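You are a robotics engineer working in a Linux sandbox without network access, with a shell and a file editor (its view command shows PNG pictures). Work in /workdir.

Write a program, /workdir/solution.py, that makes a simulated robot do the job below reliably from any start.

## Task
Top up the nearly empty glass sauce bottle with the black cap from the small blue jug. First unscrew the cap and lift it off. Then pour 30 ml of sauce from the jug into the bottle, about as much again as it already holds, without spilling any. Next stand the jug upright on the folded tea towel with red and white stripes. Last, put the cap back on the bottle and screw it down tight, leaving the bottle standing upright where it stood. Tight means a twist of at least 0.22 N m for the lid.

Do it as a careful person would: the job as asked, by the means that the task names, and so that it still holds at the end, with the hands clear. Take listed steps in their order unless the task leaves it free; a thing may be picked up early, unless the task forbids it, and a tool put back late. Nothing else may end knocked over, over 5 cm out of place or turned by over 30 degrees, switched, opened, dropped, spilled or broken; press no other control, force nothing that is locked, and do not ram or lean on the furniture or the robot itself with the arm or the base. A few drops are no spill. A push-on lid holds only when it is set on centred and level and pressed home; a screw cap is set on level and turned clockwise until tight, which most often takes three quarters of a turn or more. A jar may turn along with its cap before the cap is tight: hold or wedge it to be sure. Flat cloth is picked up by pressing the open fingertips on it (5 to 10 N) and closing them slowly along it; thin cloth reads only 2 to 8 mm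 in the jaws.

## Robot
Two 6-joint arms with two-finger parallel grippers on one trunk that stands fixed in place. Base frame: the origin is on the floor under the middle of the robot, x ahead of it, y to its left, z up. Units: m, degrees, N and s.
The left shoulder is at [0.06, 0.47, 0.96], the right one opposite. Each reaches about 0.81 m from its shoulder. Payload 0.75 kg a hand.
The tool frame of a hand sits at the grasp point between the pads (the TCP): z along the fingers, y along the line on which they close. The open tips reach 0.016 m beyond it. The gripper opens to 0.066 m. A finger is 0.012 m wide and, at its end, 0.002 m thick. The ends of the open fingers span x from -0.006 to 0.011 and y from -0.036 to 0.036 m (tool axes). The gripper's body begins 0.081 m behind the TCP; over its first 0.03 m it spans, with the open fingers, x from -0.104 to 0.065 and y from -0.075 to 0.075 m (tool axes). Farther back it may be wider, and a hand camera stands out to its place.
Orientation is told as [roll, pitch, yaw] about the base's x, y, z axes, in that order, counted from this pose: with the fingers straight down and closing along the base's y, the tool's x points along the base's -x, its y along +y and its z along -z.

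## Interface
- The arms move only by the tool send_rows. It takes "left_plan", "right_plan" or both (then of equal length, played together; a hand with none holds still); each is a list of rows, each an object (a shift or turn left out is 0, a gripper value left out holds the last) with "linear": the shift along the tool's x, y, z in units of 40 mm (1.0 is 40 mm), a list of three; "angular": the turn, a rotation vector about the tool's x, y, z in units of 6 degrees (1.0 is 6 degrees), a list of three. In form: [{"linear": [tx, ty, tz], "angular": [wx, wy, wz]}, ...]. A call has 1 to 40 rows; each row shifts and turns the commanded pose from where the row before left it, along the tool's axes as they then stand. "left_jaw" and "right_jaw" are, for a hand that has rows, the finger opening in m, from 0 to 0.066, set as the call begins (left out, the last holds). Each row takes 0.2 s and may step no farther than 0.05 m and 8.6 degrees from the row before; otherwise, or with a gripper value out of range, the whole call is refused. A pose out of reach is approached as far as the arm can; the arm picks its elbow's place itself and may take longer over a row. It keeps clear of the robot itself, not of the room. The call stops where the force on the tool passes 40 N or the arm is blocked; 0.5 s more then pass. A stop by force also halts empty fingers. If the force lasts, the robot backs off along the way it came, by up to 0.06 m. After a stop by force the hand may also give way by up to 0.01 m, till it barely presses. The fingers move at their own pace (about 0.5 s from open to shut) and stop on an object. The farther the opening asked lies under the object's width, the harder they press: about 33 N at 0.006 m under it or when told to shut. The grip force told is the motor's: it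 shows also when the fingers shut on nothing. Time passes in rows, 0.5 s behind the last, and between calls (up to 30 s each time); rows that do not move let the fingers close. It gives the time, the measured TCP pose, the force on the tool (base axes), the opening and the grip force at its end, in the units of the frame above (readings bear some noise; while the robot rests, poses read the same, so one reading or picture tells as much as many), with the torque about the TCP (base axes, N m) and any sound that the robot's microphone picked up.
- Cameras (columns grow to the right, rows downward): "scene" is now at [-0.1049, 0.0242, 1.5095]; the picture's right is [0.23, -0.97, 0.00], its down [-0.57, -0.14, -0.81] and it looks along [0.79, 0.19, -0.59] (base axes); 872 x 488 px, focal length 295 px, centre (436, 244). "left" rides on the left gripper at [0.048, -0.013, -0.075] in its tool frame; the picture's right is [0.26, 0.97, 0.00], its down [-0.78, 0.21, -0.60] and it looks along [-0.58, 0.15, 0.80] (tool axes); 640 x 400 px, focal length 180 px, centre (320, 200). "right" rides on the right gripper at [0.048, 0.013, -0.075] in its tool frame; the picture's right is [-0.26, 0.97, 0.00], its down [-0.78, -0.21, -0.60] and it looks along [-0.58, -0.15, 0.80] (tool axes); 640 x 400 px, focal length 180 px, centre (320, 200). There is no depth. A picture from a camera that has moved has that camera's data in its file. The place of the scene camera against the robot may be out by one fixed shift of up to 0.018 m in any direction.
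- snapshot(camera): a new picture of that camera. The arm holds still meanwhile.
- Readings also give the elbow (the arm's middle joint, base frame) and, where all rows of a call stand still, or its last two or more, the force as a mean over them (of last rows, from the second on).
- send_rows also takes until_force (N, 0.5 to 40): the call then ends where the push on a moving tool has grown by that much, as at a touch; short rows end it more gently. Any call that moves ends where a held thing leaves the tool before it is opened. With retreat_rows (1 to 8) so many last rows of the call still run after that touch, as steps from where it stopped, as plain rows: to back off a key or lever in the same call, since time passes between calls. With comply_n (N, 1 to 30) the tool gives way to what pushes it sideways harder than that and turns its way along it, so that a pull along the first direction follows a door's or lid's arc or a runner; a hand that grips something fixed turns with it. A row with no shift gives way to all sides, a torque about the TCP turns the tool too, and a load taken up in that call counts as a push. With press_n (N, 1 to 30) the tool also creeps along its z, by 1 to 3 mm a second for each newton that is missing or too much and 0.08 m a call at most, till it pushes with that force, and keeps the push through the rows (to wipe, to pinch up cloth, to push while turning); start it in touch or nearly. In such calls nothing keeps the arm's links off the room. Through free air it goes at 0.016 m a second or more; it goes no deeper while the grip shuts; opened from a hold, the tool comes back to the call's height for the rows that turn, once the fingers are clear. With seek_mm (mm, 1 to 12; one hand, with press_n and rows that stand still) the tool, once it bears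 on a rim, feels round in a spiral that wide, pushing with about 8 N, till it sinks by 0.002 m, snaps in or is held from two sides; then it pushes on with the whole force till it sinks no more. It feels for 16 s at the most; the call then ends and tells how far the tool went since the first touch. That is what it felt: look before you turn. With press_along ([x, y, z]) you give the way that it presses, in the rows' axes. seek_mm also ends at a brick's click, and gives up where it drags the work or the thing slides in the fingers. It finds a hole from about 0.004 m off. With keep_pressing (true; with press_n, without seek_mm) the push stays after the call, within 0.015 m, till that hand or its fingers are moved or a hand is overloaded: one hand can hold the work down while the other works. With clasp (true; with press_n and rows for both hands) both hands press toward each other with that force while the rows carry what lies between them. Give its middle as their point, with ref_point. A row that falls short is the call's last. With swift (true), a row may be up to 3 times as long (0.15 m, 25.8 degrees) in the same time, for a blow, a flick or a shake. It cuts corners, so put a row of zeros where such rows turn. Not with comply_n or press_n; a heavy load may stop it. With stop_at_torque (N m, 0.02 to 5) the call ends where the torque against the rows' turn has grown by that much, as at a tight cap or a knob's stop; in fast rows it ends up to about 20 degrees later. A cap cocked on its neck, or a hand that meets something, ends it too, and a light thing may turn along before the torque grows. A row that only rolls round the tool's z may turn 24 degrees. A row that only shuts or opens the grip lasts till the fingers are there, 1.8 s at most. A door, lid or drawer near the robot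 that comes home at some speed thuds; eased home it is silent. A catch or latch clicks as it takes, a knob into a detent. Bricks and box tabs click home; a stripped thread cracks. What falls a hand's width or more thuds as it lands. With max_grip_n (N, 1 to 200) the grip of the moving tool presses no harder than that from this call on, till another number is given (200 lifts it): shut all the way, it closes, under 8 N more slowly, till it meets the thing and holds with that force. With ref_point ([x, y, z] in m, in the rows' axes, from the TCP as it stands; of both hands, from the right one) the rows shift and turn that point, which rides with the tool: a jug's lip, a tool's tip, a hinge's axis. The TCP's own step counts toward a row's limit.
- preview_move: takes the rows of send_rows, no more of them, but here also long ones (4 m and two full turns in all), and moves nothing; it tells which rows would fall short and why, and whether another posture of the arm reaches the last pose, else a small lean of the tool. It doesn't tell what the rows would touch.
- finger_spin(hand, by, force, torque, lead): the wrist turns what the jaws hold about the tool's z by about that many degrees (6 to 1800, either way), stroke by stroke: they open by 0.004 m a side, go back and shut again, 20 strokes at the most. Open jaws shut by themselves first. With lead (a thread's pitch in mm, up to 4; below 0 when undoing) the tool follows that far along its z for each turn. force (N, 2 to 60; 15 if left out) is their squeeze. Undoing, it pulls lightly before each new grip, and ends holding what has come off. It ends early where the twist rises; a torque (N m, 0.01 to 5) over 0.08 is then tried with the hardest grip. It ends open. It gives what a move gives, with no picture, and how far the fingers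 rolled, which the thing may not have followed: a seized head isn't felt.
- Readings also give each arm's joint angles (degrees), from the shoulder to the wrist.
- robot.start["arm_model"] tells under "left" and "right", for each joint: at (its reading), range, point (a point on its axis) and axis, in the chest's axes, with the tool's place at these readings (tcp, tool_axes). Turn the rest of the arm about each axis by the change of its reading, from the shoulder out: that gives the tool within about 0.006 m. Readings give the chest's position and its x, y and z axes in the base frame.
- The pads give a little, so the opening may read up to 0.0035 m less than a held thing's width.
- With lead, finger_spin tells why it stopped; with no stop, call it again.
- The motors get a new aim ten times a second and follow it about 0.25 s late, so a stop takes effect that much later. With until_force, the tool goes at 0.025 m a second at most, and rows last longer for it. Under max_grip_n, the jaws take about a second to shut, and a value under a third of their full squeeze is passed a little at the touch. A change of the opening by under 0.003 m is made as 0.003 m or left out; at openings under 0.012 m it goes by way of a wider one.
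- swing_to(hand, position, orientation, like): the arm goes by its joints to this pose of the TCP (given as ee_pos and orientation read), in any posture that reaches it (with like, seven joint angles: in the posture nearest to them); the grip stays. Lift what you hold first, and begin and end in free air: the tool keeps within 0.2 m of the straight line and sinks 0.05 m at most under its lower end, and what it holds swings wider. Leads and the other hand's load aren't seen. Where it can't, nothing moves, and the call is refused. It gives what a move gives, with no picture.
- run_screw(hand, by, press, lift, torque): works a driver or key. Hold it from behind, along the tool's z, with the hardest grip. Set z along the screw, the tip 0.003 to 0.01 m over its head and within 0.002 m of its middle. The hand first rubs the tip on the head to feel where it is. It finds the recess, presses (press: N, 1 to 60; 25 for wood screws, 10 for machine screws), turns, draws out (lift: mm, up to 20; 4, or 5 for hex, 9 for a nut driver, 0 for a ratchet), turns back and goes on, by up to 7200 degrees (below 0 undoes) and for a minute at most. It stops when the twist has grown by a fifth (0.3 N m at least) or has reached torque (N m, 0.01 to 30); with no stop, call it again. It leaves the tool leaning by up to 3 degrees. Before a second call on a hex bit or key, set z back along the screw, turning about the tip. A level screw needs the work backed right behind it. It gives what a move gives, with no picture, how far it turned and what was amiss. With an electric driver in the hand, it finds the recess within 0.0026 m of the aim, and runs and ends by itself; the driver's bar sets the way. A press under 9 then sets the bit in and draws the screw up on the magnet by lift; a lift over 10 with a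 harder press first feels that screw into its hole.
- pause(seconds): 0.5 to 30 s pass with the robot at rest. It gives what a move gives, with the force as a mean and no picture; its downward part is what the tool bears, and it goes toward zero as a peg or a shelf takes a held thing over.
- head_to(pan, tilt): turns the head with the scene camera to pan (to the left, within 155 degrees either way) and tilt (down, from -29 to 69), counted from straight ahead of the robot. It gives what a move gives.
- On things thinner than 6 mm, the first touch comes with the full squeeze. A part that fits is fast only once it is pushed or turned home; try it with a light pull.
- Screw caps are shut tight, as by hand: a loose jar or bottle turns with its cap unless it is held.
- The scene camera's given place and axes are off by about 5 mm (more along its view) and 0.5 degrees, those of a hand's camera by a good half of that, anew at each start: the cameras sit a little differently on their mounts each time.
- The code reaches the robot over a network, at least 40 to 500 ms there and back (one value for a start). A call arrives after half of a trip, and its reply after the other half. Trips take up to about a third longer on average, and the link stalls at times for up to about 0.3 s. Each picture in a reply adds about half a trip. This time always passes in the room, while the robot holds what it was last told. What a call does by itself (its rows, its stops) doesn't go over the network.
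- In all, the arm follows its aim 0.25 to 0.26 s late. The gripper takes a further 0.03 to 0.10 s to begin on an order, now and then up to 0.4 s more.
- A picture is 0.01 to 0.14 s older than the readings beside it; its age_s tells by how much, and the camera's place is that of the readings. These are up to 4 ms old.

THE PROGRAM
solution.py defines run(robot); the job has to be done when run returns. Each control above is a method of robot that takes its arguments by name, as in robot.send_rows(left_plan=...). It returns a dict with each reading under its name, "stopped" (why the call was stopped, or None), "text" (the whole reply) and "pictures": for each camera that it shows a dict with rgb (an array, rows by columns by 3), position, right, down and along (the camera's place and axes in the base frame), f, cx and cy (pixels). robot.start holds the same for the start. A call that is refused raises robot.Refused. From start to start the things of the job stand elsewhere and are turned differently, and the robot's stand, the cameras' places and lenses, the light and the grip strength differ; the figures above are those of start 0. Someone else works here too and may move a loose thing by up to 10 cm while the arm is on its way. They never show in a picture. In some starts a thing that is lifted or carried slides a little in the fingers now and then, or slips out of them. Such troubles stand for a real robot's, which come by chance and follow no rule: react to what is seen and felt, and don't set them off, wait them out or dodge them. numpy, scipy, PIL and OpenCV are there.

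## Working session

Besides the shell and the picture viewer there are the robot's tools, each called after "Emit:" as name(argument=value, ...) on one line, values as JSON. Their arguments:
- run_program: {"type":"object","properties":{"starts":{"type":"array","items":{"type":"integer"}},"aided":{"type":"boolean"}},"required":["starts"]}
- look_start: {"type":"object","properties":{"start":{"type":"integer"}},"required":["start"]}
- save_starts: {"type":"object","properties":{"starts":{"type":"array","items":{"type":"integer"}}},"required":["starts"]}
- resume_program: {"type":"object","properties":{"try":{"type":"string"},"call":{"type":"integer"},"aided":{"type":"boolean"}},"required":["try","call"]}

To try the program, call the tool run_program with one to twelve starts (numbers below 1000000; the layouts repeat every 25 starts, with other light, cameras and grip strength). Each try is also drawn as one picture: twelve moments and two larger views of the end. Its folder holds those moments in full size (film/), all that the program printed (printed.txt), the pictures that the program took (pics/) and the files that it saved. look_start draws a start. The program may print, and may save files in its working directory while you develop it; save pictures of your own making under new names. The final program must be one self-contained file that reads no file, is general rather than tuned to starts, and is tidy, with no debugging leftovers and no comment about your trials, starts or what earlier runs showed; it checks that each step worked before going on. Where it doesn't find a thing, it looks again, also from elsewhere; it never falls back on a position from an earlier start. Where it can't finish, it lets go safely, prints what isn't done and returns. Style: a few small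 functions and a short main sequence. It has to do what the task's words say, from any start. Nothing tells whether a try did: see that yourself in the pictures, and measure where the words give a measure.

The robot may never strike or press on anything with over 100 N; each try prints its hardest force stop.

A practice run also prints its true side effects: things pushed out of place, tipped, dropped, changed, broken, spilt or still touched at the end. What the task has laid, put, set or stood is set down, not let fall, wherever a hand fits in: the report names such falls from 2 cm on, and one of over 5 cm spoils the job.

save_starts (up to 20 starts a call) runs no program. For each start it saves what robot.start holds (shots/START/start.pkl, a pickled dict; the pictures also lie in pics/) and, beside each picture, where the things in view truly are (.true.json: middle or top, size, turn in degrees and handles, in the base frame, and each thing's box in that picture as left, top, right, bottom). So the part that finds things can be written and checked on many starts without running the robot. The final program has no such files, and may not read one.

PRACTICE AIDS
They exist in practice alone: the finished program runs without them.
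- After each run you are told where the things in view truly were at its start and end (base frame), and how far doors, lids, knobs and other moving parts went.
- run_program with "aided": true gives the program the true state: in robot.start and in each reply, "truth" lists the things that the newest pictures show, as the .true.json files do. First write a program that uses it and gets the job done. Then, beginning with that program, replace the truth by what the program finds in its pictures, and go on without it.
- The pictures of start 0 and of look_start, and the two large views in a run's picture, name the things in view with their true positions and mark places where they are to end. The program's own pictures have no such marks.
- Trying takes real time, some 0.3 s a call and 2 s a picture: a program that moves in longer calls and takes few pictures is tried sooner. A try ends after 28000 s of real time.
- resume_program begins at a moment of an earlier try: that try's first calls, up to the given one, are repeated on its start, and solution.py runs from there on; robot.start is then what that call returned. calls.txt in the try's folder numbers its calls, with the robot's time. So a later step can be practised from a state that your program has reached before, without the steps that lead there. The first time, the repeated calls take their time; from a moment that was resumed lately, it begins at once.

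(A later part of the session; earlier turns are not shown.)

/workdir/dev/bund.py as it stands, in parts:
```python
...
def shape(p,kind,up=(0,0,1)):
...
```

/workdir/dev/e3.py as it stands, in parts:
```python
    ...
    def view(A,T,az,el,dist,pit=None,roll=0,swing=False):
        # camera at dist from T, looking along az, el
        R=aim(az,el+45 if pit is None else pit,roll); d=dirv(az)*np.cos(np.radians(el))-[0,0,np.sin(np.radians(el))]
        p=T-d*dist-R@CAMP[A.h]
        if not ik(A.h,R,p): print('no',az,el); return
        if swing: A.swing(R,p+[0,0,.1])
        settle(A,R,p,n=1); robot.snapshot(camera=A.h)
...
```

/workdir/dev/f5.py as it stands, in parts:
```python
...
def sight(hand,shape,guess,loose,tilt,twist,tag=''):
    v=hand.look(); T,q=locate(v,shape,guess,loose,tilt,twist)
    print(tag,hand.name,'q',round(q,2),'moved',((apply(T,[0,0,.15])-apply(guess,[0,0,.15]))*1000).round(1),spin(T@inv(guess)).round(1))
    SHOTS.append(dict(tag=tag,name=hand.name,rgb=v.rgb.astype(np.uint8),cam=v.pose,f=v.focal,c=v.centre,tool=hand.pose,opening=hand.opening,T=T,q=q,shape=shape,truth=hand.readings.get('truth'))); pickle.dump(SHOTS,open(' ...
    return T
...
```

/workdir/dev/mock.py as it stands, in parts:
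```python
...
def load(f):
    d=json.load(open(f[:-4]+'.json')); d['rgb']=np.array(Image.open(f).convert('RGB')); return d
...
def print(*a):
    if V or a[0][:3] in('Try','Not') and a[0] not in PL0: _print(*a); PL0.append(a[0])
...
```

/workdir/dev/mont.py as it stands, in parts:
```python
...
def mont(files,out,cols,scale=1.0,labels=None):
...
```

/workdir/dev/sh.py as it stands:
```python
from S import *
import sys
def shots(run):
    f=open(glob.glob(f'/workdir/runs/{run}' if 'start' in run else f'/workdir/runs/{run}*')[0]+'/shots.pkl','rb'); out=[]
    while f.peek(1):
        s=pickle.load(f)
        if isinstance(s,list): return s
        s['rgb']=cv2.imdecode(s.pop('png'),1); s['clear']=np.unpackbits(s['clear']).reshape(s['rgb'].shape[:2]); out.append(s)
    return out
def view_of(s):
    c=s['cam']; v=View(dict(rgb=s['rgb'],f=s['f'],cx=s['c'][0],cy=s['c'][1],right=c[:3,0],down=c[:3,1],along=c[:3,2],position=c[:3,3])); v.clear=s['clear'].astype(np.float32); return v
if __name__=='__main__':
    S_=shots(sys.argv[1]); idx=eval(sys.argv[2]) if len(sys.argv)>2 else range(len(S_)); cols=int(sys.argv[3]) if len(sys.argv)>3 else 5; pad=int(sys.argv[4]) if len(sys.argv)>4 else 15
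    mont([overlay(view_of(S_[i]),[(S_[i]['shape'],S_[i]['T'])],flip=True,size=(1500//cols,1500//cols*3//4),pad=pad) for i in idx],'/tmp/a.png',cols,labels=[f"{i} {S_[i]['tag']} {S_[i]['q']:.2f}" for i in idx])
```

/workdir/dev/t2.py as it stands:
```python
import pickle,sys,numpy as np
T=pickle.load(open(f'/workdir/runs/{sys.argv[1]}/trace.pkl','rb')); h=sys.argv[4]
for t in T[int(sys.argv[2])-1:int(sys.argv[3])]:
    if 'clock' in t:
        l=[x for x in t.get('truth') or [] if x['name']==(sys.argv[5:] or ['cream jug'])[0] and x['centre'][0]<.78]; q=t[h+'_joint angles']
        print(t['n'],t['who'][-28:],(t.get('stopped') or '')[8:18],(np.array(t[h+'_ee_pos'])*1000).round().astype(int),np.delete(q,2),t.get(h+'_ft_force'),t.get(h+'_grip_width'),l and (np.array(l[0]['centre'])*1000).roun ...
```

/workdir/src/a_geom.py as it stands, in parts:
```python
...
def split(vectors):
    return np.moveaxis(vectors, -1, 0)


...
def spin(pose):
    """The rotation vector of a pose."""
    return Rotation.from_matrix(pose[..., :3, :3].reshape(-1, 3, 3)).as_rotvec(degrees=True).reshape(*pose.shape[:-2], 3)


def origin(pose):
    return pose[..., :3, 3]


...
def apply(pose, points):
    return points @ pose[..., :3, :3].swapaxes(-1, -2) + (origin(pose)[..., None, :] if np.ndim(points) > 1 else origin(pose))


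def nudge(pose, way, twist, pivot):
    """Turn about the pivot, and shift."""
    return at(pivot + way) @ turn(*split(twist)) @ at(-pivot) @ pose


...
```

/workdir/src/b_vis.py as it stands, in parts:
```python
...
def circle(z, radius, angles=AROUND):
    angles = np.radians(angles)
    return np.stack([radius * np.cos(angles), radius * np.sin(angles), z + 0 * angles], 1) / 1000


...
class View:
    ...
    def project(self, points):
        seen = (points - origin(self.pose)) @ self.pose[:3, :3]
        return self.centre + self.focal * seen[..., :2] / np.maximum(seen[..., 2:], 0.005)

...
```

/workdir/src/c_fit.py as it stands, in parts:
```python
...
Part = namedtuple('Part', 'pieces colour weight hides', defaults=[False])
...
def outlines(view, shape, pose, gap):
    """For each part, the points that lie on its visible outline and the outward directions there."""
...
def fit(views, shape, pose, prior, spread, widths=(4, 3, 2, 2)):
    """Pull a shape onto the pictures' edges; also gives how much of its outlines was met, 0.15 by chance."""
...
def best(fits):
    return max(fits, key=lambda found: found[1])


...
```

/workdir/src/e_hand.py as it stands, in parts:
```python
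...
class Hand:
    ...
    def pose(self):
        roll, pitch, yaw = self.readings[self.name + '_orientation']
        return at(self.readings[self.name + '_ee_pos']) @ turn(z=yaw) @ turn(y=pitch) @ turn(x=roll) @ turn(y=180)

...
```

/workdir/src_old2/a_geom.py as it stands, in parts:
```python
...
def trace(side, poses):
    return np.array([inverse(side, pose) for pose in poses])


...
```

```bash
cd /workdir/dev; export OMP_NUM_THREADS=1; cat > g7.py <<'E'
from sh import *
from PIL import Image
ims=[];labs=[]
for run,idx in eval(sys.argv[1]):
    S_=shots(run)
    for i in idx:
        s=S_[i]; v=view_of(s); k=3
        px=np.vstack([v.project(pts) for part,pts,n in outlines(v,[Part(*p) for p in s['shape']],s['T'],1.5)])
        c=(px.min(0)+px.max(0))/2; x0=int(np.clip(c[0]-160,0,320)); y0=int(np.clip(c[1]-70,0,260))
        im=cv2.resize((255*(s['rgb'][y0:y0+140,x0:x0+320]/255)**0.6).astype(np.uint8),None,fx=k,fy=k,interpolation=cv2.INTER_CUBIC)
        for p in px[::2]: cv2.circle(im,(int((p[0]-x0)*k),int((p[1]-y0)*k)),1,(0,255,0),-1)
        ims.append(Image.fromarray(im)); labs.append(f"{run[-3:]} {i} {s['q']:.2f}")
mont(ims,'/tmp/a.png',2,labels=labs)
E
rm -f /tmp/a.png; python3 g7.py "(('035_start122',[44,41,40,46]),('035_start123',[49,47]))"; grep -n "def upright" -A6 ../src/a_geom.py; grep -h "aligned\|stereo" ../runs/035_*/log.txt | cut -c1-150; python3 - <<'E'
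import pickle
for r,ns in(('122',(132,138,140,145)),('106',None)):
    T=pickle.load(open(f'/workdir/runs/035_start{r}/trace.pkl','rb'))
    for t in T:
        if t['name']=='snapshot' and 'align' in t['who']: print(r,t['n'],t.get('left_joint angles'))
    for a,b in zip(T,T[1:]):
        if b['name']=='snapshot' and 'align' in b['who']: print(r,a['n'],a.get('left_joint angles'),a.get('left_ft_force'))
E
```

```text
87:def upright(pose):
88-    """The same axis and foot, without the turn about that axis."""
89-    sideways = np.cross([0, 0, 1], pose[:3, 2])
90-    return put(turn(*sideways / (norm(sideways) + 1e-9) * lean(pose)), origin(pose))
91-
92-
93-def pointing(heading, dip, roll=0.0):
  stereo [0.22 0.25 0.37 0.41 0.41 0.41 0.4  0.26 0.26] [[-1, 15], [-1, 9], [0, 1], [0, 0], [0, 0], [0, 0], [0, 0], [0, -9], [1, -11]]
[132] aligned lip [ -7.1  -0.3 251.7] [-14.2   2.6 227.8] [ 7. 25. -5.] hot s[ 342  -51 1016]y-72.0t0 cream[ 413 -105 1137]y-30.0t25
  stereo [0.17 0.24 0.35 0.35 0.4  0.4  0.41 0.36 0.24] [[-3, 17], [-3, 9], [0, 3], [0, 2], [0, 0], [0, 0], [0, 0], [0, -5], [4, -12]]
[137] aligned lip [ -4.2   1.7 198.7] [ -3.3   2.6 199.5] [ 0. 29.  1.] hot s[ 342  -51 1016]y-72.0t0 cream[ 410  -91 1114]y-25.0t29
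  stereo [0.22 0.31 0.36 0.32 0.31 0.31 0.25 0.22 0.2 ] [[0, 2], [0, -1], [0, 0], [1, -4], [2, -7], [4, -9], [5, -11], [6, -13], [7, -17]]
[198] aligned lip [ -8.8  -0.9 253.2] [ -7.8  -0.7 256.4] [ 1. 29.  1.] hot s[ 351 -103  999]y74.0t0 cream[ 433 -120 1156]y-5.0t29
  stereo [0.14 0.3  0.45 0.45 0.45 0.35 0.22 0.25 0.27] [[-6, 11], [-1, 3], [0, 0], [0, 0], [0, 0], [1, -3], [2, -6], [2, -8], [7, -7]]
[206] aligned lip [ -3.5   0.  201.6] [ -5.3   0.8 201.6] [ 4. 31.  3.] hot s[ 351 -103  999]y74.0t0 cream[ 430 -119 1103]y-7.0t30
  stereo [0.13 0.17 0.27 0.35 0.4  0.4  0.29 0.18 0.17] [[0, 18], [-1, 11], [-1, 8], [0, 4], [0, 0], [0, -1], [1, -6], [3, -11], [3, -16]]
[136] aligned lip [ -7.3  -0.9 252.9] [ -7.4 -10.4 255.8] [-4. 20. -9.] hot s[337 -18 999]y-48.0t0 cream[ 263  -45 1144]y-175.0t20
  stereo [0.16 0.21 0.3  0.46 0.44 0.36 0.37 0.3  0.19] [[1, 13], [1, 8], [1, 1], [0, 0], [0, 0], [0, -2], [0, -3], [1, -7], [-2, -11]]
[141] aligned lip [ -5.1   0.1 199.4] [ -3.1   0.7 200.1] [ 0. 31.  2.] hot s[337 -18 999]y-48.0t0 cream[ 262  -42 1100]y-165.0t30
  stereo [0.24 0.26 0.26 0.36 0.35 0.34 0.33 0.31 0.31] [[0, 13], [0, 10], [0, 5], [0, 0], [0, 0], [0, -4], [-1, -3], [1, -13], [1, -14]]
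[132] aligned lip [ -6.6  -0.4 252. ] [ -9.7   5.5 248.1] [-2. 26.  4.] hot s[395 -40 999]y-60.0t0 cream[ 465  -82 1144]y-22.0t27
  stereo [0.22 0.29 0.42 0.43 0.43 0.42 0.42 0.31 0.3 ] [[-4, 14], [-2, 5], [0, 0], [0, 0], [0, 0], [0, -1], [0, -3], [3, -6], [3, -13]]
[136] aligned lip [ -2.7   0.3 201.2] [ -0.3   1.5 204. ] [ 3. 31.  3.] hot s[395 -40 999]y-60.0t0 cream[ 460  -80 1104]y-26.0t31
  stereo [0.13 0.15 0.25 0.34 0.3  0.29 0.17 0.18 0.15] [[1, 14], [-1, 9], [-1, 2], [0, 0], [0, -4], [0, -7], [1, -15], [1, -20], [0, -23]]
[137] aligned lip [ -8.2   1.4 252.6] [ -7.   18.8 241. ] [-15.  23.   7.] hot s[445 -54 999]y2.0t0 cream[ 367  -54 1133]y-180.0t27
  stereo [0.15 0.17 0.32 0.45 0.45 0.38 0.38 0.21 0.21] [[2, 15], [2, 11], [1, 1], [0, 0], [0, 0], [0, -1], [0, -1], [-1, -11], [0, -14]]
[142] aligned lip [ -3.9  -0.8 200. ] [ -2.2   2.5 206.6] [-4. 29. -0.] hot s[445 -54 999]y2.0t0 cream[ 368  -56 1104]y175.0t30
  stereo [0.15 0.18 0.28 0.32 0.37 0.38 0.24 0.21 0.13] [[2, 18], [0, 16], [-1, 8], [-1, 4], [0, 0], [0, 0], [1, -7], [1, -11], [-2, -13]]
[136] aligned lip [ -6.8  -0.3 251.7] [-21.9  10.8 251.7] [-5. 19. -5.] hot s[ 352  -77 1016]y65.0t0 cream[ 260  -87 1154]y-169.0t19
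  stereo [0.17 0.19 0.29 0.38 0.44 0.36 0.27 0.21 0.19] [[4, 14], [4, 10], [1, 2], [0, 4], [0, 0], [1, -2], [1, -11], [-1, -12], [-2, -17]]
[140] aligned lip [ -3.8  -2.1 201.6] [ -2.9   1.5 204.5] [-1. 30.  1.] hot s[ 352  -77 1016]y65.0t0 cream[ 277  -98 1121]y-163.0t29
  stereo [0.13 0.15 0.17 0.21 0.25 0.27 0.2  0.2  0.14] [[0, 21], [-1, 17], [0, 11], [0, 5], [-1, 1], [0, 0], [0, -8], [0, -13], [-1, -16]]
[138] aligned lip [ -8.1   1.2 251.3] [-17.2  13.6 252.7] [-6. 21. -8.] hot s[334  62 999]y25.0t0 cream[ 251   70 1140]y174.0t22
  stereo [0.15 0.21 0.25 0.31 0.34 0.39 0.33 0.22 0.21] [[0, 20], [0, 13], [0, 10], [0, 4], [0, 3], [0, 0], [0, 0], [-1, -2], [0, -6]]
[143] aligned lip [ -3.1   0.7 200.8] [  8.3 -13.2 200.4] [ 3. 30.  1.] hot s[334  62 999]y25.0t0 cream[ 269   48 1098]y-178.0t31
  stereo [0.15 0.17 0.21 0.26 0.34 0.35 0.27 0.21 0.21] [[5, 16], [3, 11], [3, 6], [0, 0], [0, 0], [0, 0], [-2, -5], [-3, -9], [-4, -11]]
[142] aligned lip [ -7.2   0.1 250.6] [  3.3  -2.8 268.1] [-6. 15. -7.] hot s[361  47 999]y-21.0t0 cream[ 297   57 1148]y162.0t16
  stereo [0.14 0.19 0.19 0.3  0.34 0.34 0.34 0.3  0.2 ] [[9, 12], [6, 10], [3, 7], [1, 0], [0, 0], [0, 0], [0, 0], [-1, -2], [-5, -8]]
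[149] aligned lip [ -1.9  -1.1 201.3] [ -5.2  -4.3 197.1] [ 1. 31.  3.] hot s[361  47 999]y-21.0t0 cream[ 282   59 1098]y171.0t31
  stereo [0.12 0.1  0.25 0.27 0.34 0.19 0.18 0.18 0.1 ] [[4, 14], [3, 10], [1, 3], [0, 2], [0, 0], [0, -6], [0, -10], [-1, -13], [-3, -19]]
[131] aligned lip [ -7.9   0.4 254.7] [ -1.7  -2.  245.6] [ 1. 15. -3.] hot s[ 353   86 1016]y-67.0t0 cream[ 287   98 1143]y160.0t16
  stereo [0.15 0.23 0.26 0.35 0.35 0.28 0.19 0.17 0.16] [[3, 14], [2, 12], [0, 5], [-1, 3], [0, 0], [0, -1], [0, -3], [-2, -12], [-5, -15]]
[137] aligned lip [ -3.1  -1.  199.2] [  4.3  -6.6 196.9] [-0. 31. -3.] hot s[ 353   86 1016]y-67.0t0 cream[ 283   96 1117]y162.0t31
  stereo [0.24 0.26 0.28 0.29 0.3  0.3  0.29 0.28 0.23] [[-1, 11], [-1, 8], [0, 2], [0, 0], [0, 0], [0, 0], [0, -1], [2, -6], [5, -11]]
[140] aligned lip [ -7.    0.3 252.5] [  0.7  19.4 233.6] [ 4. 32.  6.] hot s[ 336 -204  999]y10.0t0 cream[ 412 -233 1134]y-6.0t30
  stereo [0.19 0.2  0.34 0.34 0.33 0.29 0.3  0.27 0.24] [[-8, 6], [-4, 3], [0, 0], [0, 0], [0, -1], [2, -6], [2, -6], [3, -8], [5, -12]]
[145] aligned lip [ -3.4  -0.9 200.5] [ -4.5 -11.7 203.7] [ 1. 29.  1.] hot s[ 336 -204  999]y10.0t0 cream[ 418 -218 1098]y-13.0t28
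  stereo [0.25 0.25 0.26 0.27 0.27 0.33 0.35 0.35 0.35] [[-6, 14], [-4, 9], [-3, 7], [-3, 7], [-3, 7], [-1, 1], [0, 0], [0, 0], [0, 0]]
[388] aligned lip [-12.3  -1.6 252.5] [-11.3  15.2 238.4] [ 8. 30.  9.] hot s[ 336 -204  999]y10.0t0 cream[ 417 -234 1133]y-4.0t30
  stereo [0.2  0.24 0.55 0.55 0.55 0.55 0.55 0.42 0.27] [[-10, 10], [-5, 5], [0, 0], [0, 0], [0, 0], [0, 0], [0, 0], [1, -3], [7, -8]]
[396] aligned lip [ -6.4   1.3 199.3] [ -2.4  -3.4 194.4] [ 0. 31. -0.] hot s[ 336 -204  999]y10.0t0 cream[ 413 -224 1093]y-15.0t30
  stereo [0.22 0.24 0.27 0.28 0.28 0.28 0.28 0.29 0.23] [[-4, 16], [-3, 10], [-2, 6], [-2, 6], [-2, 5], [-2, 5], [-1, 2], [0, 0], [2, -4]]
[417] aligned lip [-12.5  -1.8 252.5] [ -8.5  19.6 237.3] [ 7. 31.  9.] hot s[ 336 -204  999]y10.0t0 cream[ 417 -234 1134]y-4.0t31
  stereo [0.16 0.25 0.52 0.52 0.52 0.51 0.48 0.36 0.22] [[-9, 10], [-3, 6], [0, 0], [0, 0], [0, 0], [0, 0], [0, -1], [2, -6], [8, -12]]
[424] aligned lip [ -5.2  -0.3 197.9] [ -3.4 -10.4 194.2] [ 1. 30. -0.] hot s[ 336 -204  999]y10.0t0 cream[ 415 -218 1091]y-15.0t29
  stereo [0.12 0.15 0.16 0.19 0.19 0.19 0.16 0.19 0.18] [[-1, 16], [-3, 13], [-1, 3], [0, 1], [0, 0], [0, -1], [0, -4], [0, -8], [0, -7]]
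  stereo [0.11 0.2  0.22 0.18 0.19 0.19 0.16 0.19 0.18] [[0, 9], [-2, 7], [0, 0], [1, -3], [1, -5], [1, -5], [1, -8], [1, -13], [1, -11]]
[148] aligned lip [ -7.1   0.8 251.6] [  0.4   6.8 257.7] [-1. 25. -5.] hot s[365 -35 999]y-48.0t0 cream[ 285  -49 1150]y-175.0t21
  stereo [0.17 0.19 0.22 0.33 0.27 0.28 0.28 0.23 0.21] [[5, 11], [5, 5], [1, 3], [0, 0], [1, -5], [1, -6], [1, -7], [0, -10], [0, -13]]
[154] aligned lip [ -2.4  -1.1 201.4] [ -9.8  -2.4 210.5] [ 2. 26.  1.] hot s[365 -35 999]y-48.0t0 cream[ 285  -62 1103]y-170.0t26
  stereo [0.15 0.26 0.35 0.43 0.44 0.44 0.26 0.23 0.17] [[1, 17], [-1, 7], [-1, 2], [0, 1], [0, 0], [0, 0], [1, -5], [2, -8], [4, -17]]
[131] aligned lip [ -6.4  -0.8 252.4] [ -0.3 -17.  260.9] [ -1.  22. -13.] hot s[ 316 -140 1016]y62.0t0 cream[ 248 -163 1168]y-176.0t21
  stereo [0.16 0.23 0.42 0.49 0.49 0.49 0.4  0.3  0.22] [[2, 11], [1, 9], [0, 0], [0, 0], [0, 0], [0, -1], [0, -1], [0, -5], [-1, -10]]
[136] aligned lip [ -4.2   0.4 200.7] [  0.2   3.  199.7] [ 0. 29.  3.] hot s[ 316 -140 1016]y62.0t0 cream[ 244 -159 1116]y-163.0t28
122 138 None
122 140 None
122 143 None
122 145 None
122 386 None
122 388 None
122 394 None
122 396 None
122 415 None
122 417 None
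122 422 None
122 424 None
122 445 None
122 137 [56.8, 22.8, 0.0, 90.3, 138.2, 24.5, -71.8] [5.1, -8.1, 1.1]
122 139 [60.9, 30.1, 0.0, 45.6, 13.8, 45.6, 56.5] [-10.1, 16.2, -10.5]
122 142 [60.6, 30.1, 0.0, 45.6, 13.9, 41.8, 54.0] [-2.9, 4.0, -5.5]
122 144 [57.0, 22.5, 0.0, 90.7, 139.0, 24.4, -72.5] [0.9, -0.7, 0.4]
122 385 [57.0, 22.3, 0.0, 91.0, 138.9, 24.4, -72.5] [4.4, -5.5, 0.5]
122 387 [62.5, 33.2, 0.0, 39.2, 8.9, 49.2, 58.2] [-6.4, 12.1, -7.8]
122 393 [60.7, 31.5, 0.0, 43.7, 13.4, 42.8, 54.2] [-6.4, 11.9, -11.4]
122 395 [57.0, 22.2, 0.0, 91.3, 138.7, 24.5, -72.2] [0.4, 1.1, -0.3]
122 414 [56.9, 22.4, 0.0, 90.8, 139.0, 24.3, -72.6] [3.1, -6.5, 1.2]
122 416 [61.6, 31.9, 0.0, 41.5, 11.2, 47.9, 57.6] [-12.2, 22.1, -13.2]
122 421 [61.4, 32.0, 0.0, 41.3, 11.5, 48.0, 57.6] [-2.0, 2.9, -2.2]
122 423 [57.2, 22.2, 0.0, 91.0, 138.6, 24.3, -72.4] [-4.6, 4.2, -0.1]
122 444 [56.8, 22.3, 0.0, 90.8, 139.0, 24.4, -72.3] [2.9, -3.0, 1.1]
106 196 None
106 198 None
106 204 None
106 206 None
106 195 [45.3, 9.3, 0.0, 109.8, 123.4, 33.5, -59.9] [2.6, -1.0, 0.5]
106 197 [50.3, 11.0, 0.0, 73.8, 33.9, 37.1, 33.1] [3.1, -2.7, 2.4]
106 203 [49.9, 11.6, 0.0, 73.6, 30.3, 40.5, 36.7] [-5.4, 5.0, -6.2]
106 205 [45.0, 9.2, 0.0, 109.8, 121.8, 33.7, -58.3] [3.4, -3.1, -3.2]
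```

View /tmp/a.png

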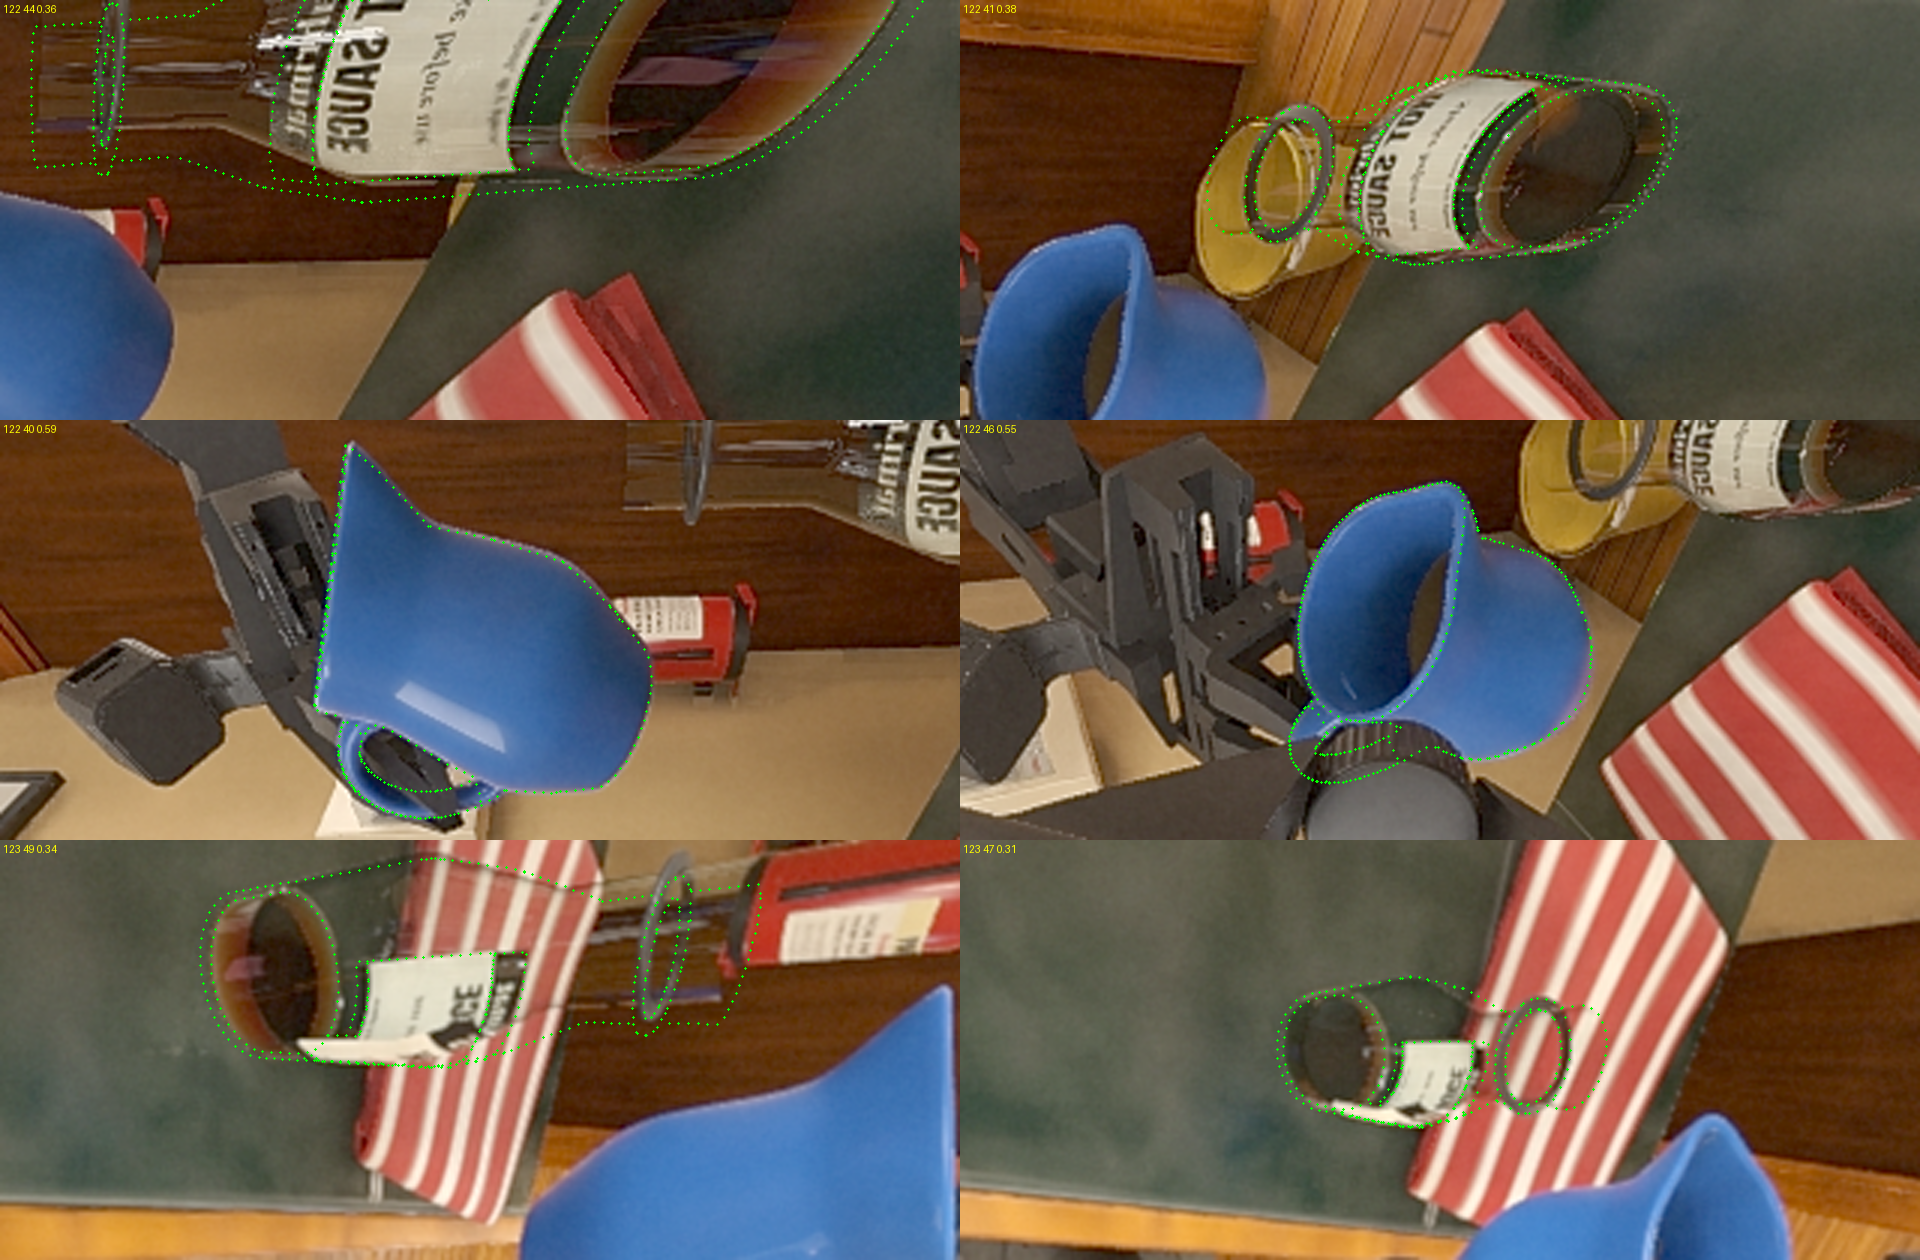

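```bash
cd /workdir/dev; export OMP_NUM_THREADS=1; cat > g8.py <<'E'
from sh import *
out=[]
for d in sorted(glob.glob('/workdir/runs/03[45]_start*')):
    run=d.split('/')[-1]; S_=shots(run); k=0
    for i,s in enumerate(S_):
        if s['tag']=='stereo':
            j=i-1; b=S_[j]
            if S_[j-1]['n']==b['n'] and S_[j-1]['tag']=='pour' and len(S_[j-1]['shape'])==5 and S_[j-1]['q']+.01>b['q']: b=S_[j-1]
            k+=1
            if k<=4 or run=='035_start123': out.append((run,j,b))
pickle.dump(out,open('/tmp/g8.pkl','wb')); print(len(out))
E
python3 g8.py; cat > g9.py <<'E'
from sh import *
import time
D=pickle.load(open('/tmp/g8.pkl','rb'))
for run,j,b in D:
    if not any(x in run for x in('122','123','106','109','start2','121')): continue
    v=view_of(b); sh=[Part(*p) for p in b['shape']]; T=b['T']; t=time.time()
    piv=apply(T,np.array([0,0,0.04])); sight=piv-origin(v.pose); sight-=T[:3,2]*(sight@T[:3,2]); sight/=norm(sight); side=np.cross(sight,T[:3,2])
    M=lambda P:apply(P,np.array([0,0,0.16]))
    row=[]
    for a in np.arange(-6,6.1,1.5):
        G=nudge(T,np.zeros(3),sight*a,piv); P,q=fit([v],sh,G,G,[0.01]*3+[4,4,15])
        row.append(f"{(M(P)-M(T))@side*1000:5.1f}:{q*100:.0f}")
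    print(run[6:],j,f"{b['q']:.2f}",*row,f"{time.time()-t:.1f}")
E
python3 g9.py; sed -n 1,75p ../src/b_vis.py
```

```text
78
art2 31 0.28 -11.0:19  -7.9:20  -2.1:27  -0.1:30   0.0:29   0.2:28   3.7:24   6.1:23  11.4:20 0.5
art2 34 0.26 -11.6:18  -9.0:21  -3.8:22  -2.1:22   0.0:26   3.3:23   4.6:24   6.9:22  12.2:19 0.4
art2 37 0.26 -12.0:17  -8.9:20  -4.7:20  -0.4:26   0.0:26   2.7:23   4.4:23   7.4:21  11.5:19 0.3
art2 39 0.27 -11.2:20  -8.9:21  -2.1:27  -0.2:29   0.0:29   2.0:26   3.1:25   6.8:22  11.8:20 0.3
art20 30 0.34 -10.0:25  -6.9:27  -2.9:33  -1.5:34   0.0:34   0.1:34   2.7:27   8.0:22  11.2:20 0.3
art20 32 0.29 -11.8:19  -7.0:20  -3.3:23  -0.1:29  -0.0:29   0.1:30   4.6:23   8.6:23  12.1:20 0.3
art20 35 0.29 -12.2:17  -7.4:19  -3.0:24  -0.1:29   0.0:30   0.1:29   5.3:22   8.2:22  12.6:20 0.3
art20 37 0.34  -9.5:25  -6.6:28  -2.7:33  -1.3:35   0.0:35   0.2:35   2.6:31   7.7:24  10.8:21 0.4
art106 47 0.45 -10.0:30  -7.1:34  -3.5:41  -0.7:44   0.3:44   0.4:44   2.6:38   5.5:31   9.9:26 0.3
art106 50 0.37 -10.0:19  -4.4:25  -2.0:31  -0.1:37  -0.0:37   0.1:37   1.8:30   6.9:21  11.6:17 0.5
art106 53 0.38  -8.1:22  -4.7:28  -2.9:29  -0.0:38   0.0:38   0.1:38   2.4:29   6.4:22  11.2:17 0.6
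art106 56 0.45 -10.5:28  -7.0:34  -4.0:40  -0.8:43   0.0:44   0.1:44   2.0:38   5.3:31  10.3:25 0.6
art109 34 0.41 -11.8:24  -5.8:31  -3.5:34  -0.8:40  -0.1:41   0.9:39   3.4:37   6.7:33  10.4:29 0.7
art109 36 0.37 -12.1:21  -5.9:24  -2.9:29  -0.0:37   0.0:37   0.1:37   3.3:29   7.1:25  10.7:23 0.6
art109 39 0.37 -12.7:20  -6.2:24  -2.4:31  -0.1:36   0.0:37   0.1:37   4.5:27   7.1:25  10.6:23 0.6
art109 41 0.41 -12.6:26  -6.1:31  -2.6:36  -0.9:39  -0.4:40   1.2:40   3.6:38   7.1:35  10.8:29 0.7
art121 34 0.34 -10.0:24  -7.0:25  -3.9:29  -0.2:35   0.1:34   0.8:34   2.9:32   8.6:25  10.1:24 0.6
art121 36 0.35 -11.1:24  -6.8:27  -4.6:30  -2.9:30   0.1:36   0.2:36   4.1:29   6.6:27  10.7:23 0.5
art121 39 0.33 -10.7:21  -7.0:24  -3.4:28  -0.1:33   0.1:33   0.5:33   3.9:29   7.4:26  11.6:22 0.5
art121 41 0.35 -10.4:23  -6.0:27  -4.5:28  -0.4:35  -0.1:35   0.2:35   6.3:27   8.4:25  10.4:23 0.5
art122 35 0.36 -12.1:26  -9.1:26  -5.7:31  -2.6:33   0.3:36   4.3:41   5.7:43   6.8:43  11.0:39 0.8
art122 38 0.35 -11.1:23  -8.3:24  -2.6:30  -0.1:35   0.1:35   0.2:35   1.8:31   6.6:24  11.0:22 0.5
art122 41 0.38 -12.1:22  -7.6:24  -2.7:29  -0.0:37  -0.0:37   0.0:37   2.5:29   7.0:24  10.1:22 0.6
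art122 44 0.36 -11.4:26  -9.3:28  -4.9:31  -2.0:34   0.9:37   5.1:41   6.3:44   7.5:44  10.2:42 0.7
art123 34 0.30  -9.5:34  -7.0:40  -6.1:42  -5.8:41  -2.0:33   0.8:30   5.1:26   7.1:25  10.5:22 0.4
art123 36 0.31 -11.1:16  -5.5:19  -2.7:24  -0.1:30  -0.0:31   0.0:31   2.6:23   5.9:20  10.8:19 0.3
art123 42 0.32 -10.7:30  -6.6:37  -5.2:40  -5.1:40  -1.3:34   1.0:31   4.9:27   6.9:26  11.3:21 0.4
art123 44 0.32 -12.0:16  -5.4:20  -2.3:24  -0.1:32  -0.0:32   0.0:32   3.0:25   6.6:23   9.2:20 0.3
art123 47 0.31 -11.8:16  -5.4:20  -2.6:24  -0.1:31  -0.0:31   0.1:31   2.2:24   6.4:22   9.4:19 0.3
art123 49 0.34 -10.3:27  -5.6:35  -3.9:40  -3.7:40  -2.0:37   0.8:33   5.7:28   7.8:27  10.3:25 0.4
# ---------------------------------------------------------------- shapes, in millimetres

AROUND = np.arange(-180, 180, 7.5)


def circle(z, radius, angles=AROUND):
    angles = np.radians(angles)
    return np.stack([radius * np.cos(angles), radius * np.sin(angles), z + 0 * angles], 1) / 1000


def loft(sections):
    """Convex pieces that join each section to the next."""
    return [np.vstack(pair) for pair in zip(sections, sections[1:])]


def box(x, y, z):
    return np.array(list(product(x, y, z))) / 1000


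def handle_line(shares):
    """Points and directions along the jug's handle, from its upper root to its lower."""
    t = np.asarray(shares)[:, None]
    a, b, c, d = np.array([[-26, 0, 81.4], [-74.8, 0, 105.6], [-93.2, 0, 43.6], [-34, 0, 25]]) / 1000
    along = (1 - t) ** 2 * (b - a) + 2 * t * (1 - t) * (c - b) + t * t * (d - c)
    return ((1 - t) ** 3 * a + 3 * t * (1 - t) ** 2 * b + 3 * t * t * (1 - t) * c + t ** 3 * d,
            along / norm(along, axis=1)[:, None])


def jug_shape():
    """The jug stands on the origin with its spout toward x."""
    spout = np.exp(-(AROUND / 18.4) ** 2)
    body = [circle(z + bulge * spout / 10, radius + bulge * spout) for z, radius, bulge in (
        (0, 26.4, 0), (16, 32.5, 0), (36.6, 37.3, 0), (59.4, 33.4, 0), (77.3, 28.8, 0),
        (91.5, 29.8, 6.7), (100, 30.4, 8.2))]
    oval = circle(0, 1, AROUND[::4])
    handle = [point + 3.8 * oval[:, :1] * np.cross(along, [0, 1, 0]) + 6.8 * oval * [0, 1, 0]
              for point, along in zip(*handle_line(np.linspace(0, 1, 15)))]
    return loft(body), loft(handle)


def finger_shape(opening):
    """Convex pieces of both fingers in the tool frame."""
    pieces = loft([box((-2, 8), (-0.6, 1.5), [16]), box((-6, 11), (1, 8), [0]),
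                   box((-17.5, 17.5), (4.5, 22), [-32])])
    pieces.append(box((-26, 27), (5, 28), (-33, -72)))
    return [(piece + [0, opening / 2, 0]) * [1, side, 1] for piece in pieces for side in (1, -1)]


JUG_BODY, JUG_HANDLE = jug_shape()
FINGER_EDGES = np.array([
    [8, 32.4, 15.5, -1, 32.6, 13], [-1.5, 32.7, 11.1, -24.2, 38.9, -51.5],
    [8.2, 34.1, 16.7, 18, 54.1, -30.6], [2.6, 34.5, -2.4, -15.7, 39.5, -53.5],
    [2.3, 34.3, -0.8, 9.7, 38, -38.4], [-15, 39.5, -56.3, 6.6, 39.8, -56.3],
    [-18.1, 40.3, -56.9, -17.6, 40.1, -63.4], [19.2, 41, -55.4, 19.2, 40.9, -65.5],
    [10.2, 34, 7, 17.6, 38.4, -32.5], [24.3, 46.3, -43.1, 25.5, 56, -43.8]]) / 1000


# ---------------------------------------------------------------- pictures

def ramp(value, low, high):
    return np.clip((value - low) / (high - low), 0, 1)


def sample(image, pixels):
    pixels = (pixels - 0.5).astype(np.float32)
    return cv2.remap(image, pixels[..., 0], pixels[..., 1], cv2.INTER_LINEAR)


class View:
    """A picture and the camera that took it."""

    def __init__(self, picture):
        self.rgb = np.asarray(picture['rgb'], np.float32)
        self.focal, self.centre = picture['f'], np.array([picture['cx'], picture['cy']])
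        self.pose = np.eye(4)
```

```bash
cd /workdir/dev; export OMP_NUM_THREADS=1; cat > ga.py <<'E'
from sh import *
def polish(view, shape, pose):
    foot=apply(pose,np.array([0,0,0.04])); sight=(foot-origin(view.pose))/norm(foot-origin(view.pose))
    sight=sight-pose[:3,2]*(sight@pose[:3,2]); sight/=norm(sight)
    return best(fit([view],shape,G,G,[0.01]*3+[4,4,15]) for G in (nudge(pose,np.zeros(3),sight*a,foot) for a in(-4,-2,2,4)))
M=lambda P:apply(P,np.array([0,0,0.16]))
for d in sorted(glob.glob('/workdir/runs/035_start*')):
    run=d.split('/')[-1]; S_=shots(run); n=0
    for i,s in enumerate(S_[:110]):
        if s['tag'] in('gauge','stereo') or s['rgb'].shape[0]>450 or len(s['shape'])<4: continue
        if i+1<len(S_) and S_[i+1]['n']==s['n'] and S_[i+1]['tag']==s['tag']: continue
        v=view_of(s); sh=[Part(*p) for p in s['shape']]; P,q=polish(v,sh,s['T']); n+=1
        if q>s['q']+0.02: print(run[9:],i,s['tag'],s['args'],f"{s['q']:.2f}>{q:.2f}",((M(P)-M(s['T']))*1000).round(1),spin(P@inv(s['T'])).round(),flush=True)
    print(run,n,flush=True)
E
timeout 200 python3 ga.py; sed -n '/==  return_bottle/,$p' ../runs/035_start123/log.txt | cut -c1-190
```

```text
103 2 lift_bottle (0.015, 4, 15) 0.30>0.35 [ 0.4  1.2 -0. ] [-0.  0.  0.]
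035_start103 36
035_start106 36
035_start107 40
035_start109 36
035_start112 36
115 79 screw_on (0.015, 4, 15) 0.28>0.30 [-0.7 -0.7 -1.9] [ 0. -1. -1.]
035_start115 36
035_start116 37
119 75 screw_on (0.015, 4, 15) 0.43>0.46 [ 0.2  0.3 -0.1] [-1.  0. -5.]
035_start119 36
035_start121 38
122 35 pour (0.025, 10, 30) 0.36>0.43 [-6.5 -1.8 -0.2] [ 1. -3.  8.]
122 44 pour (0.025, 10, 30) 0.36>0.44 [-7.2 -1.9 -0.3] [ 1. -3.  8.]
035_start122 18
123 34 pour (0.01, 4, 15) 0.30>0.42 [ 5.7  2.2 -0.1] [-1.  3. -2.]
123 42 pour (0.01, 4, 15) 0.32>0.40 [ 4.9  1.9 -0. ] [-1.  2. -3.]
123 49 pour (0.01, 4, 15) 0.34>0.40 [ 3.4  1.6 -0.1] [-1.  2. -2.]
035_start123 45
035_start124 36
==  return_bottle at call 286
[289] #90 return_bottle/check q0.30 [0 1 0] [-2  0 10] 
[291] #91 return_bottle/approach q0.31 [  7  27 -28] [ 0 -1 -5] 
[294] #92 return_bottle q0.28 [ 5 -4  6] [-2  0  1] 
[297] return_bottle left grip 0.0 hot s[ 308   55 1141]y43.0t2 cream[ 429 -203  980]y-157.0t0 lid[ 311   55 1220]y-138.0t2
Trying to stand the bottle where it stood: the left hand did not get a proper hold.
[298] recover/let_go left grip 0.0658 hot s[ 305   56 1141]y43.0t2 cream[ 429 -203  980]y-157.0t0 lid[ 307   56 1220]y-138.0t2
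==  return_bottle at call 300
[302] #93 return_bottle/check q0.33 [0 0 0] [0 0 5] 
[304] #94 return_bottle/approach q0.31 [  5  25 -28] [ 1 -2 -3] 
[307] #95 return_bottle q0.26 [2 0 7] [-2  0  4] 
[312] return_bottle left grip 0.0 hot s[ 304   56 1142]y43.0t2 cream[ 429 -203  980]y-157.0t0 lid[ 306   55 1222]y-137.0t2
Trying to stand the bottle where it stood: the left hand did not get a proper hold.
[313] recover/let_go left grip 0.0661 hot s[ 304   56 1142]y43.0t2 cream[ 429 -203  980]y-157.0t0 lid[ 306   55 1222]y-137.0t2
==  return_bottle at call 315
[317] #96 return_bottle/check q0.32 [0 0 0] [0 0 9] 
[319] #97 return_bottle/approach q0.31 [ 13  26 -29] [ 1  1 -6] 
[323] #98 return_bottle q0.30 [ 2 -4  7] [-1  1 14] 
[328] return_bottle left grip 0.0234 hot s[ 304   56 1142]y43.0t2 cream[ 429 -203  980]y-157.0t0 lid[ 306   57 1222]y-138.0t2
[329] return_bottle/let_go right grip 0.0661 hot s[ 305   58 1141]y43.0t1 cream[ 429 -203  980]y-157.0t0 lid[ 306   56 1220]y-137.0t1
[332] #99 return_bottle/check q0.22 [ 5 -5  4] [-4 -2 -1] 
[332] #100 return_bottle/check q0.25 [ 8 -5 10] [-2  9  2] 
[345] return_bottle/set_down/lower/land {} [ 0 -1 -1 -1  0  1  0  0  0  5 10] [-8.1, 12.8, 2.6]
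[347] return_bottle/set_down/lower/land/let_go left grip 0.0661 hot s[415  -4 999]y54.0t0 cream[ 429 -203  980]y-157.0t0 lid[ 415   -4 1079]y-127.0t0
[351] #101 return_bottle scene q0.34 [405.   0.] -42 [-4. -1. -0.]
Done.
calls 351 clock 928.9 real 5389 {'snapshot': 369.4, 'send_rows': 4729.3, 'pause': 51.3} cpu 225 MB 240 09:52:14
```

```bash
cd /workdir/dev; export OMP_NUM_THREADS=1; rm -f /tmp/a.png; python3 g2.py "(('035_start123',[91,92,95,98,100]),('035_start116',[69,71,76,78]))"; cd ..; python3 dev/t2.py 035_start123 290 298 left "hot sauce bottle"; python3 dev/t2.py 035_start123 322 329 left "hot sauce bottle"; grep -h "return_bottle q\|return_bottle/approach" runs/03[45]_*/log.txt | cut -c1-80
```

```text
290 urn_bottle/swing/follow/send  [ 189  103 1200] [ 98.2 -10.8  98.9 -67.   78.6  84.7] [-0.1, 1.0, -3.9] 0.0661 [ 304   57 1139]
292 turn_bottle/move/follow/send  [ 246  112 1198] [ 87.5 -13.2 102.5 -67.   67.8  82.3] [-2.5, -2.5, 1.0] 0.0661 [ 304   57 1140]
293 turn_bottle/move/follow/send  [ 248  112 1190] [ 86.9 -13.3 104.  -67.1  66.5  81.2] [-1.4, 2.7, -3.1] 0.0661 [ 304   57 1140]
295 turn_bottle/move/follow/send  [ 307   89 1172] [ 76.5  -7.5 101.8 -67.6  55.2  82. ] [-0.7, 2.1, -4.8] 0.0661 [ 303   57 1141]
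296 turn_bottle/move/follow/send  [ 306   87 1175] [ 76.7  -7.6 101.5 -67.9  54.8  82.8] [0.5, -2.2, -1.6] 0.0661 [ 303   57 1141]
297 return_bottle/grip/grip/send  [ 304   86 1175] [ 76.9  -7.6 101.6 -67.7  54.6  82.4] [-2.0, -7.0, 1.8] 0.0 [ 308   55 1141]
298 ecover/let_go/grip/grip/send  [ 305   87 1175] [ 76.8  -7.6 101.6 -67.8  54.9  82.6] [-0.6, -4.1, -1.5] 0.0658 [ 305   56 1141]
322 turn_bottle/move/follow/send  [ 256  108 1194] [ 85.1 -12.  100.6 -63.7  66.5  76.7] [0.5, -0.2, -2.3] 0.0661 [ 304   55 1142]
324 turn_bottle/move/follow/send  [ 312   86 1178] [ 75.5  -6.4  97.9 -62.8  56.4  76.3] [1.0, -2.2, -0.6] 0.0661 [ 304   55 1142]
325 turn_bottle/move/follow/send  [ 309   83 1177] [ 76.   -6.1  97.8 -62.7  56.4  76.1] [-0.6, 2.3, -4.8] 0.0661 [ 304   55 1142]
326 turn_bottle/move/follow/send  [ 310   84 1178] [ 75.8  -6.2  97.7 -62.8  56.4  76.4] [0.1, -2.1, -0.3] 0.0661 [ 304   55 1142]
327 turn_bottle/move/follow/send  [ 310   84 1178] [ 75.8  -6.2  97.7 -63.1  56.5  76.7] [2.5, -5.0, 2.3] 0.0661 [ 304   55 1143]
328 return_bottle/grip/grip/send  [ 309   83 1178] [ 76.   -6.2  97.7 -62.9  56.2  76.5] [0.7, -1.6, -0.1] 0.0234 [ 304   56 1142]
329 bottle/let_go/grip/grip/send  [ 309   83 1177] [ 75.9  -6.2  97.7 -62.4  56.2  76. ] [-0.1, -2.1, -0.4] 0.0231 [ 305   58 1141]
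[276] #76 return_bottle/approach q0.34 [-8  7  6] [ -2  -1 -18] 
[279] #77 return_bottle q0.31 [-1 -3  0] [0 0 1] 
[289] #84 return_bottle/approach q0.35 [ 6 -2 11] [ 0 -1 12] 
[293] #85 return_bottle q0.35 [ 0 -3  1] [ 0  0 11] 
[297] #79 return_bottle/approach q0.35 [ 0 -9  2] [ 0  0 -2] 
[300] #80 return_bottle q0.33 [-3  0  3] [ 0  2 -7] 
[317] #99 return_bottle/approach q0.34 [10  6  2] [-2 -1 -3] 
[320] #100 return_bottle q0.31 [-7 -2 -1] [ 0 -2  0] 
[300] #82 return_bottle/approach q0.33 [ -1  12 -14] [-1  5  2] 
[305] #83 return_bottle q0.32 [ 1 -2  4] [ -1   1 -10] 
[259] #87 return_bottle/approach q0.27 [-13  10 -13] [-3  2  3] 
[262] #88 return_bottle q0.29 [-1  0  1] [-1  1  4] 
[345] #100 return_bottle/approach q0.34 [ 2  5 -3] [  2   0 -16] 
[348] #101 return_bottle q0.32 [ 5 -1  1] [ 1 -1 -7] 
[290] #85 return_bottle/approach q0.37 [-10  -2  -3] [-1  3  4] 
[293] #86 return_bottle q0.32 [2 0 4] [0 0 5] 
[260] #79 return_bottle/approach q0.35 [-16  -6  -6] [  0   2 -14] 
[265] #80 return_bottle q0.33 [1 1 3] [0 0 0] 
[274] #79 return_bottle/approach q0.32 [-9 -4  4] [-2 -2 -3] 
[279] #80 return_bottle q0.26 [ 5  0 -1] [ 0  0 -3] 
[267] #83 return_bottle/approach q0.39 [0 2 4] [ 2  0 13] 
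[270] #84 return_bottle q0.35 [-1 -2 -1] [ 0 -1  0] 
[294] #89 return_bottle/approach q0.31 [-18   3  -4] [-2  0  3] 
[297] #90 return_bottle q0.33 [-3  7  2] [0 1 7] 
[291] #91 return_bottle/approach q0.31 [  7  27 -28] [ 0 -1 -5] 
[294] #92 return_bottle q0.28 [ 5 -4  6] [-2  0  1] 
[304] #94 return_bottle/approach q0.31 [  5  25 -28] [ 1 -2 -3] 
[307] #95 return_bottle q0.26 [2 0 7] [-2  0  4] 
[319] #97 return_bottle/approach q0.31 [ 13  26 -29] [ 1  1 -6] 
[323] #98 return_bottle q0.30 [ 2 -4  7] [-1  1 14] 
[269] #91 return_bottle/approach q0.36 [ 3 -7  6] [ 2  1 -6] 
[273] #92 return_bottle q0.32 [0 0 1] [ 0  0 -8] 
```

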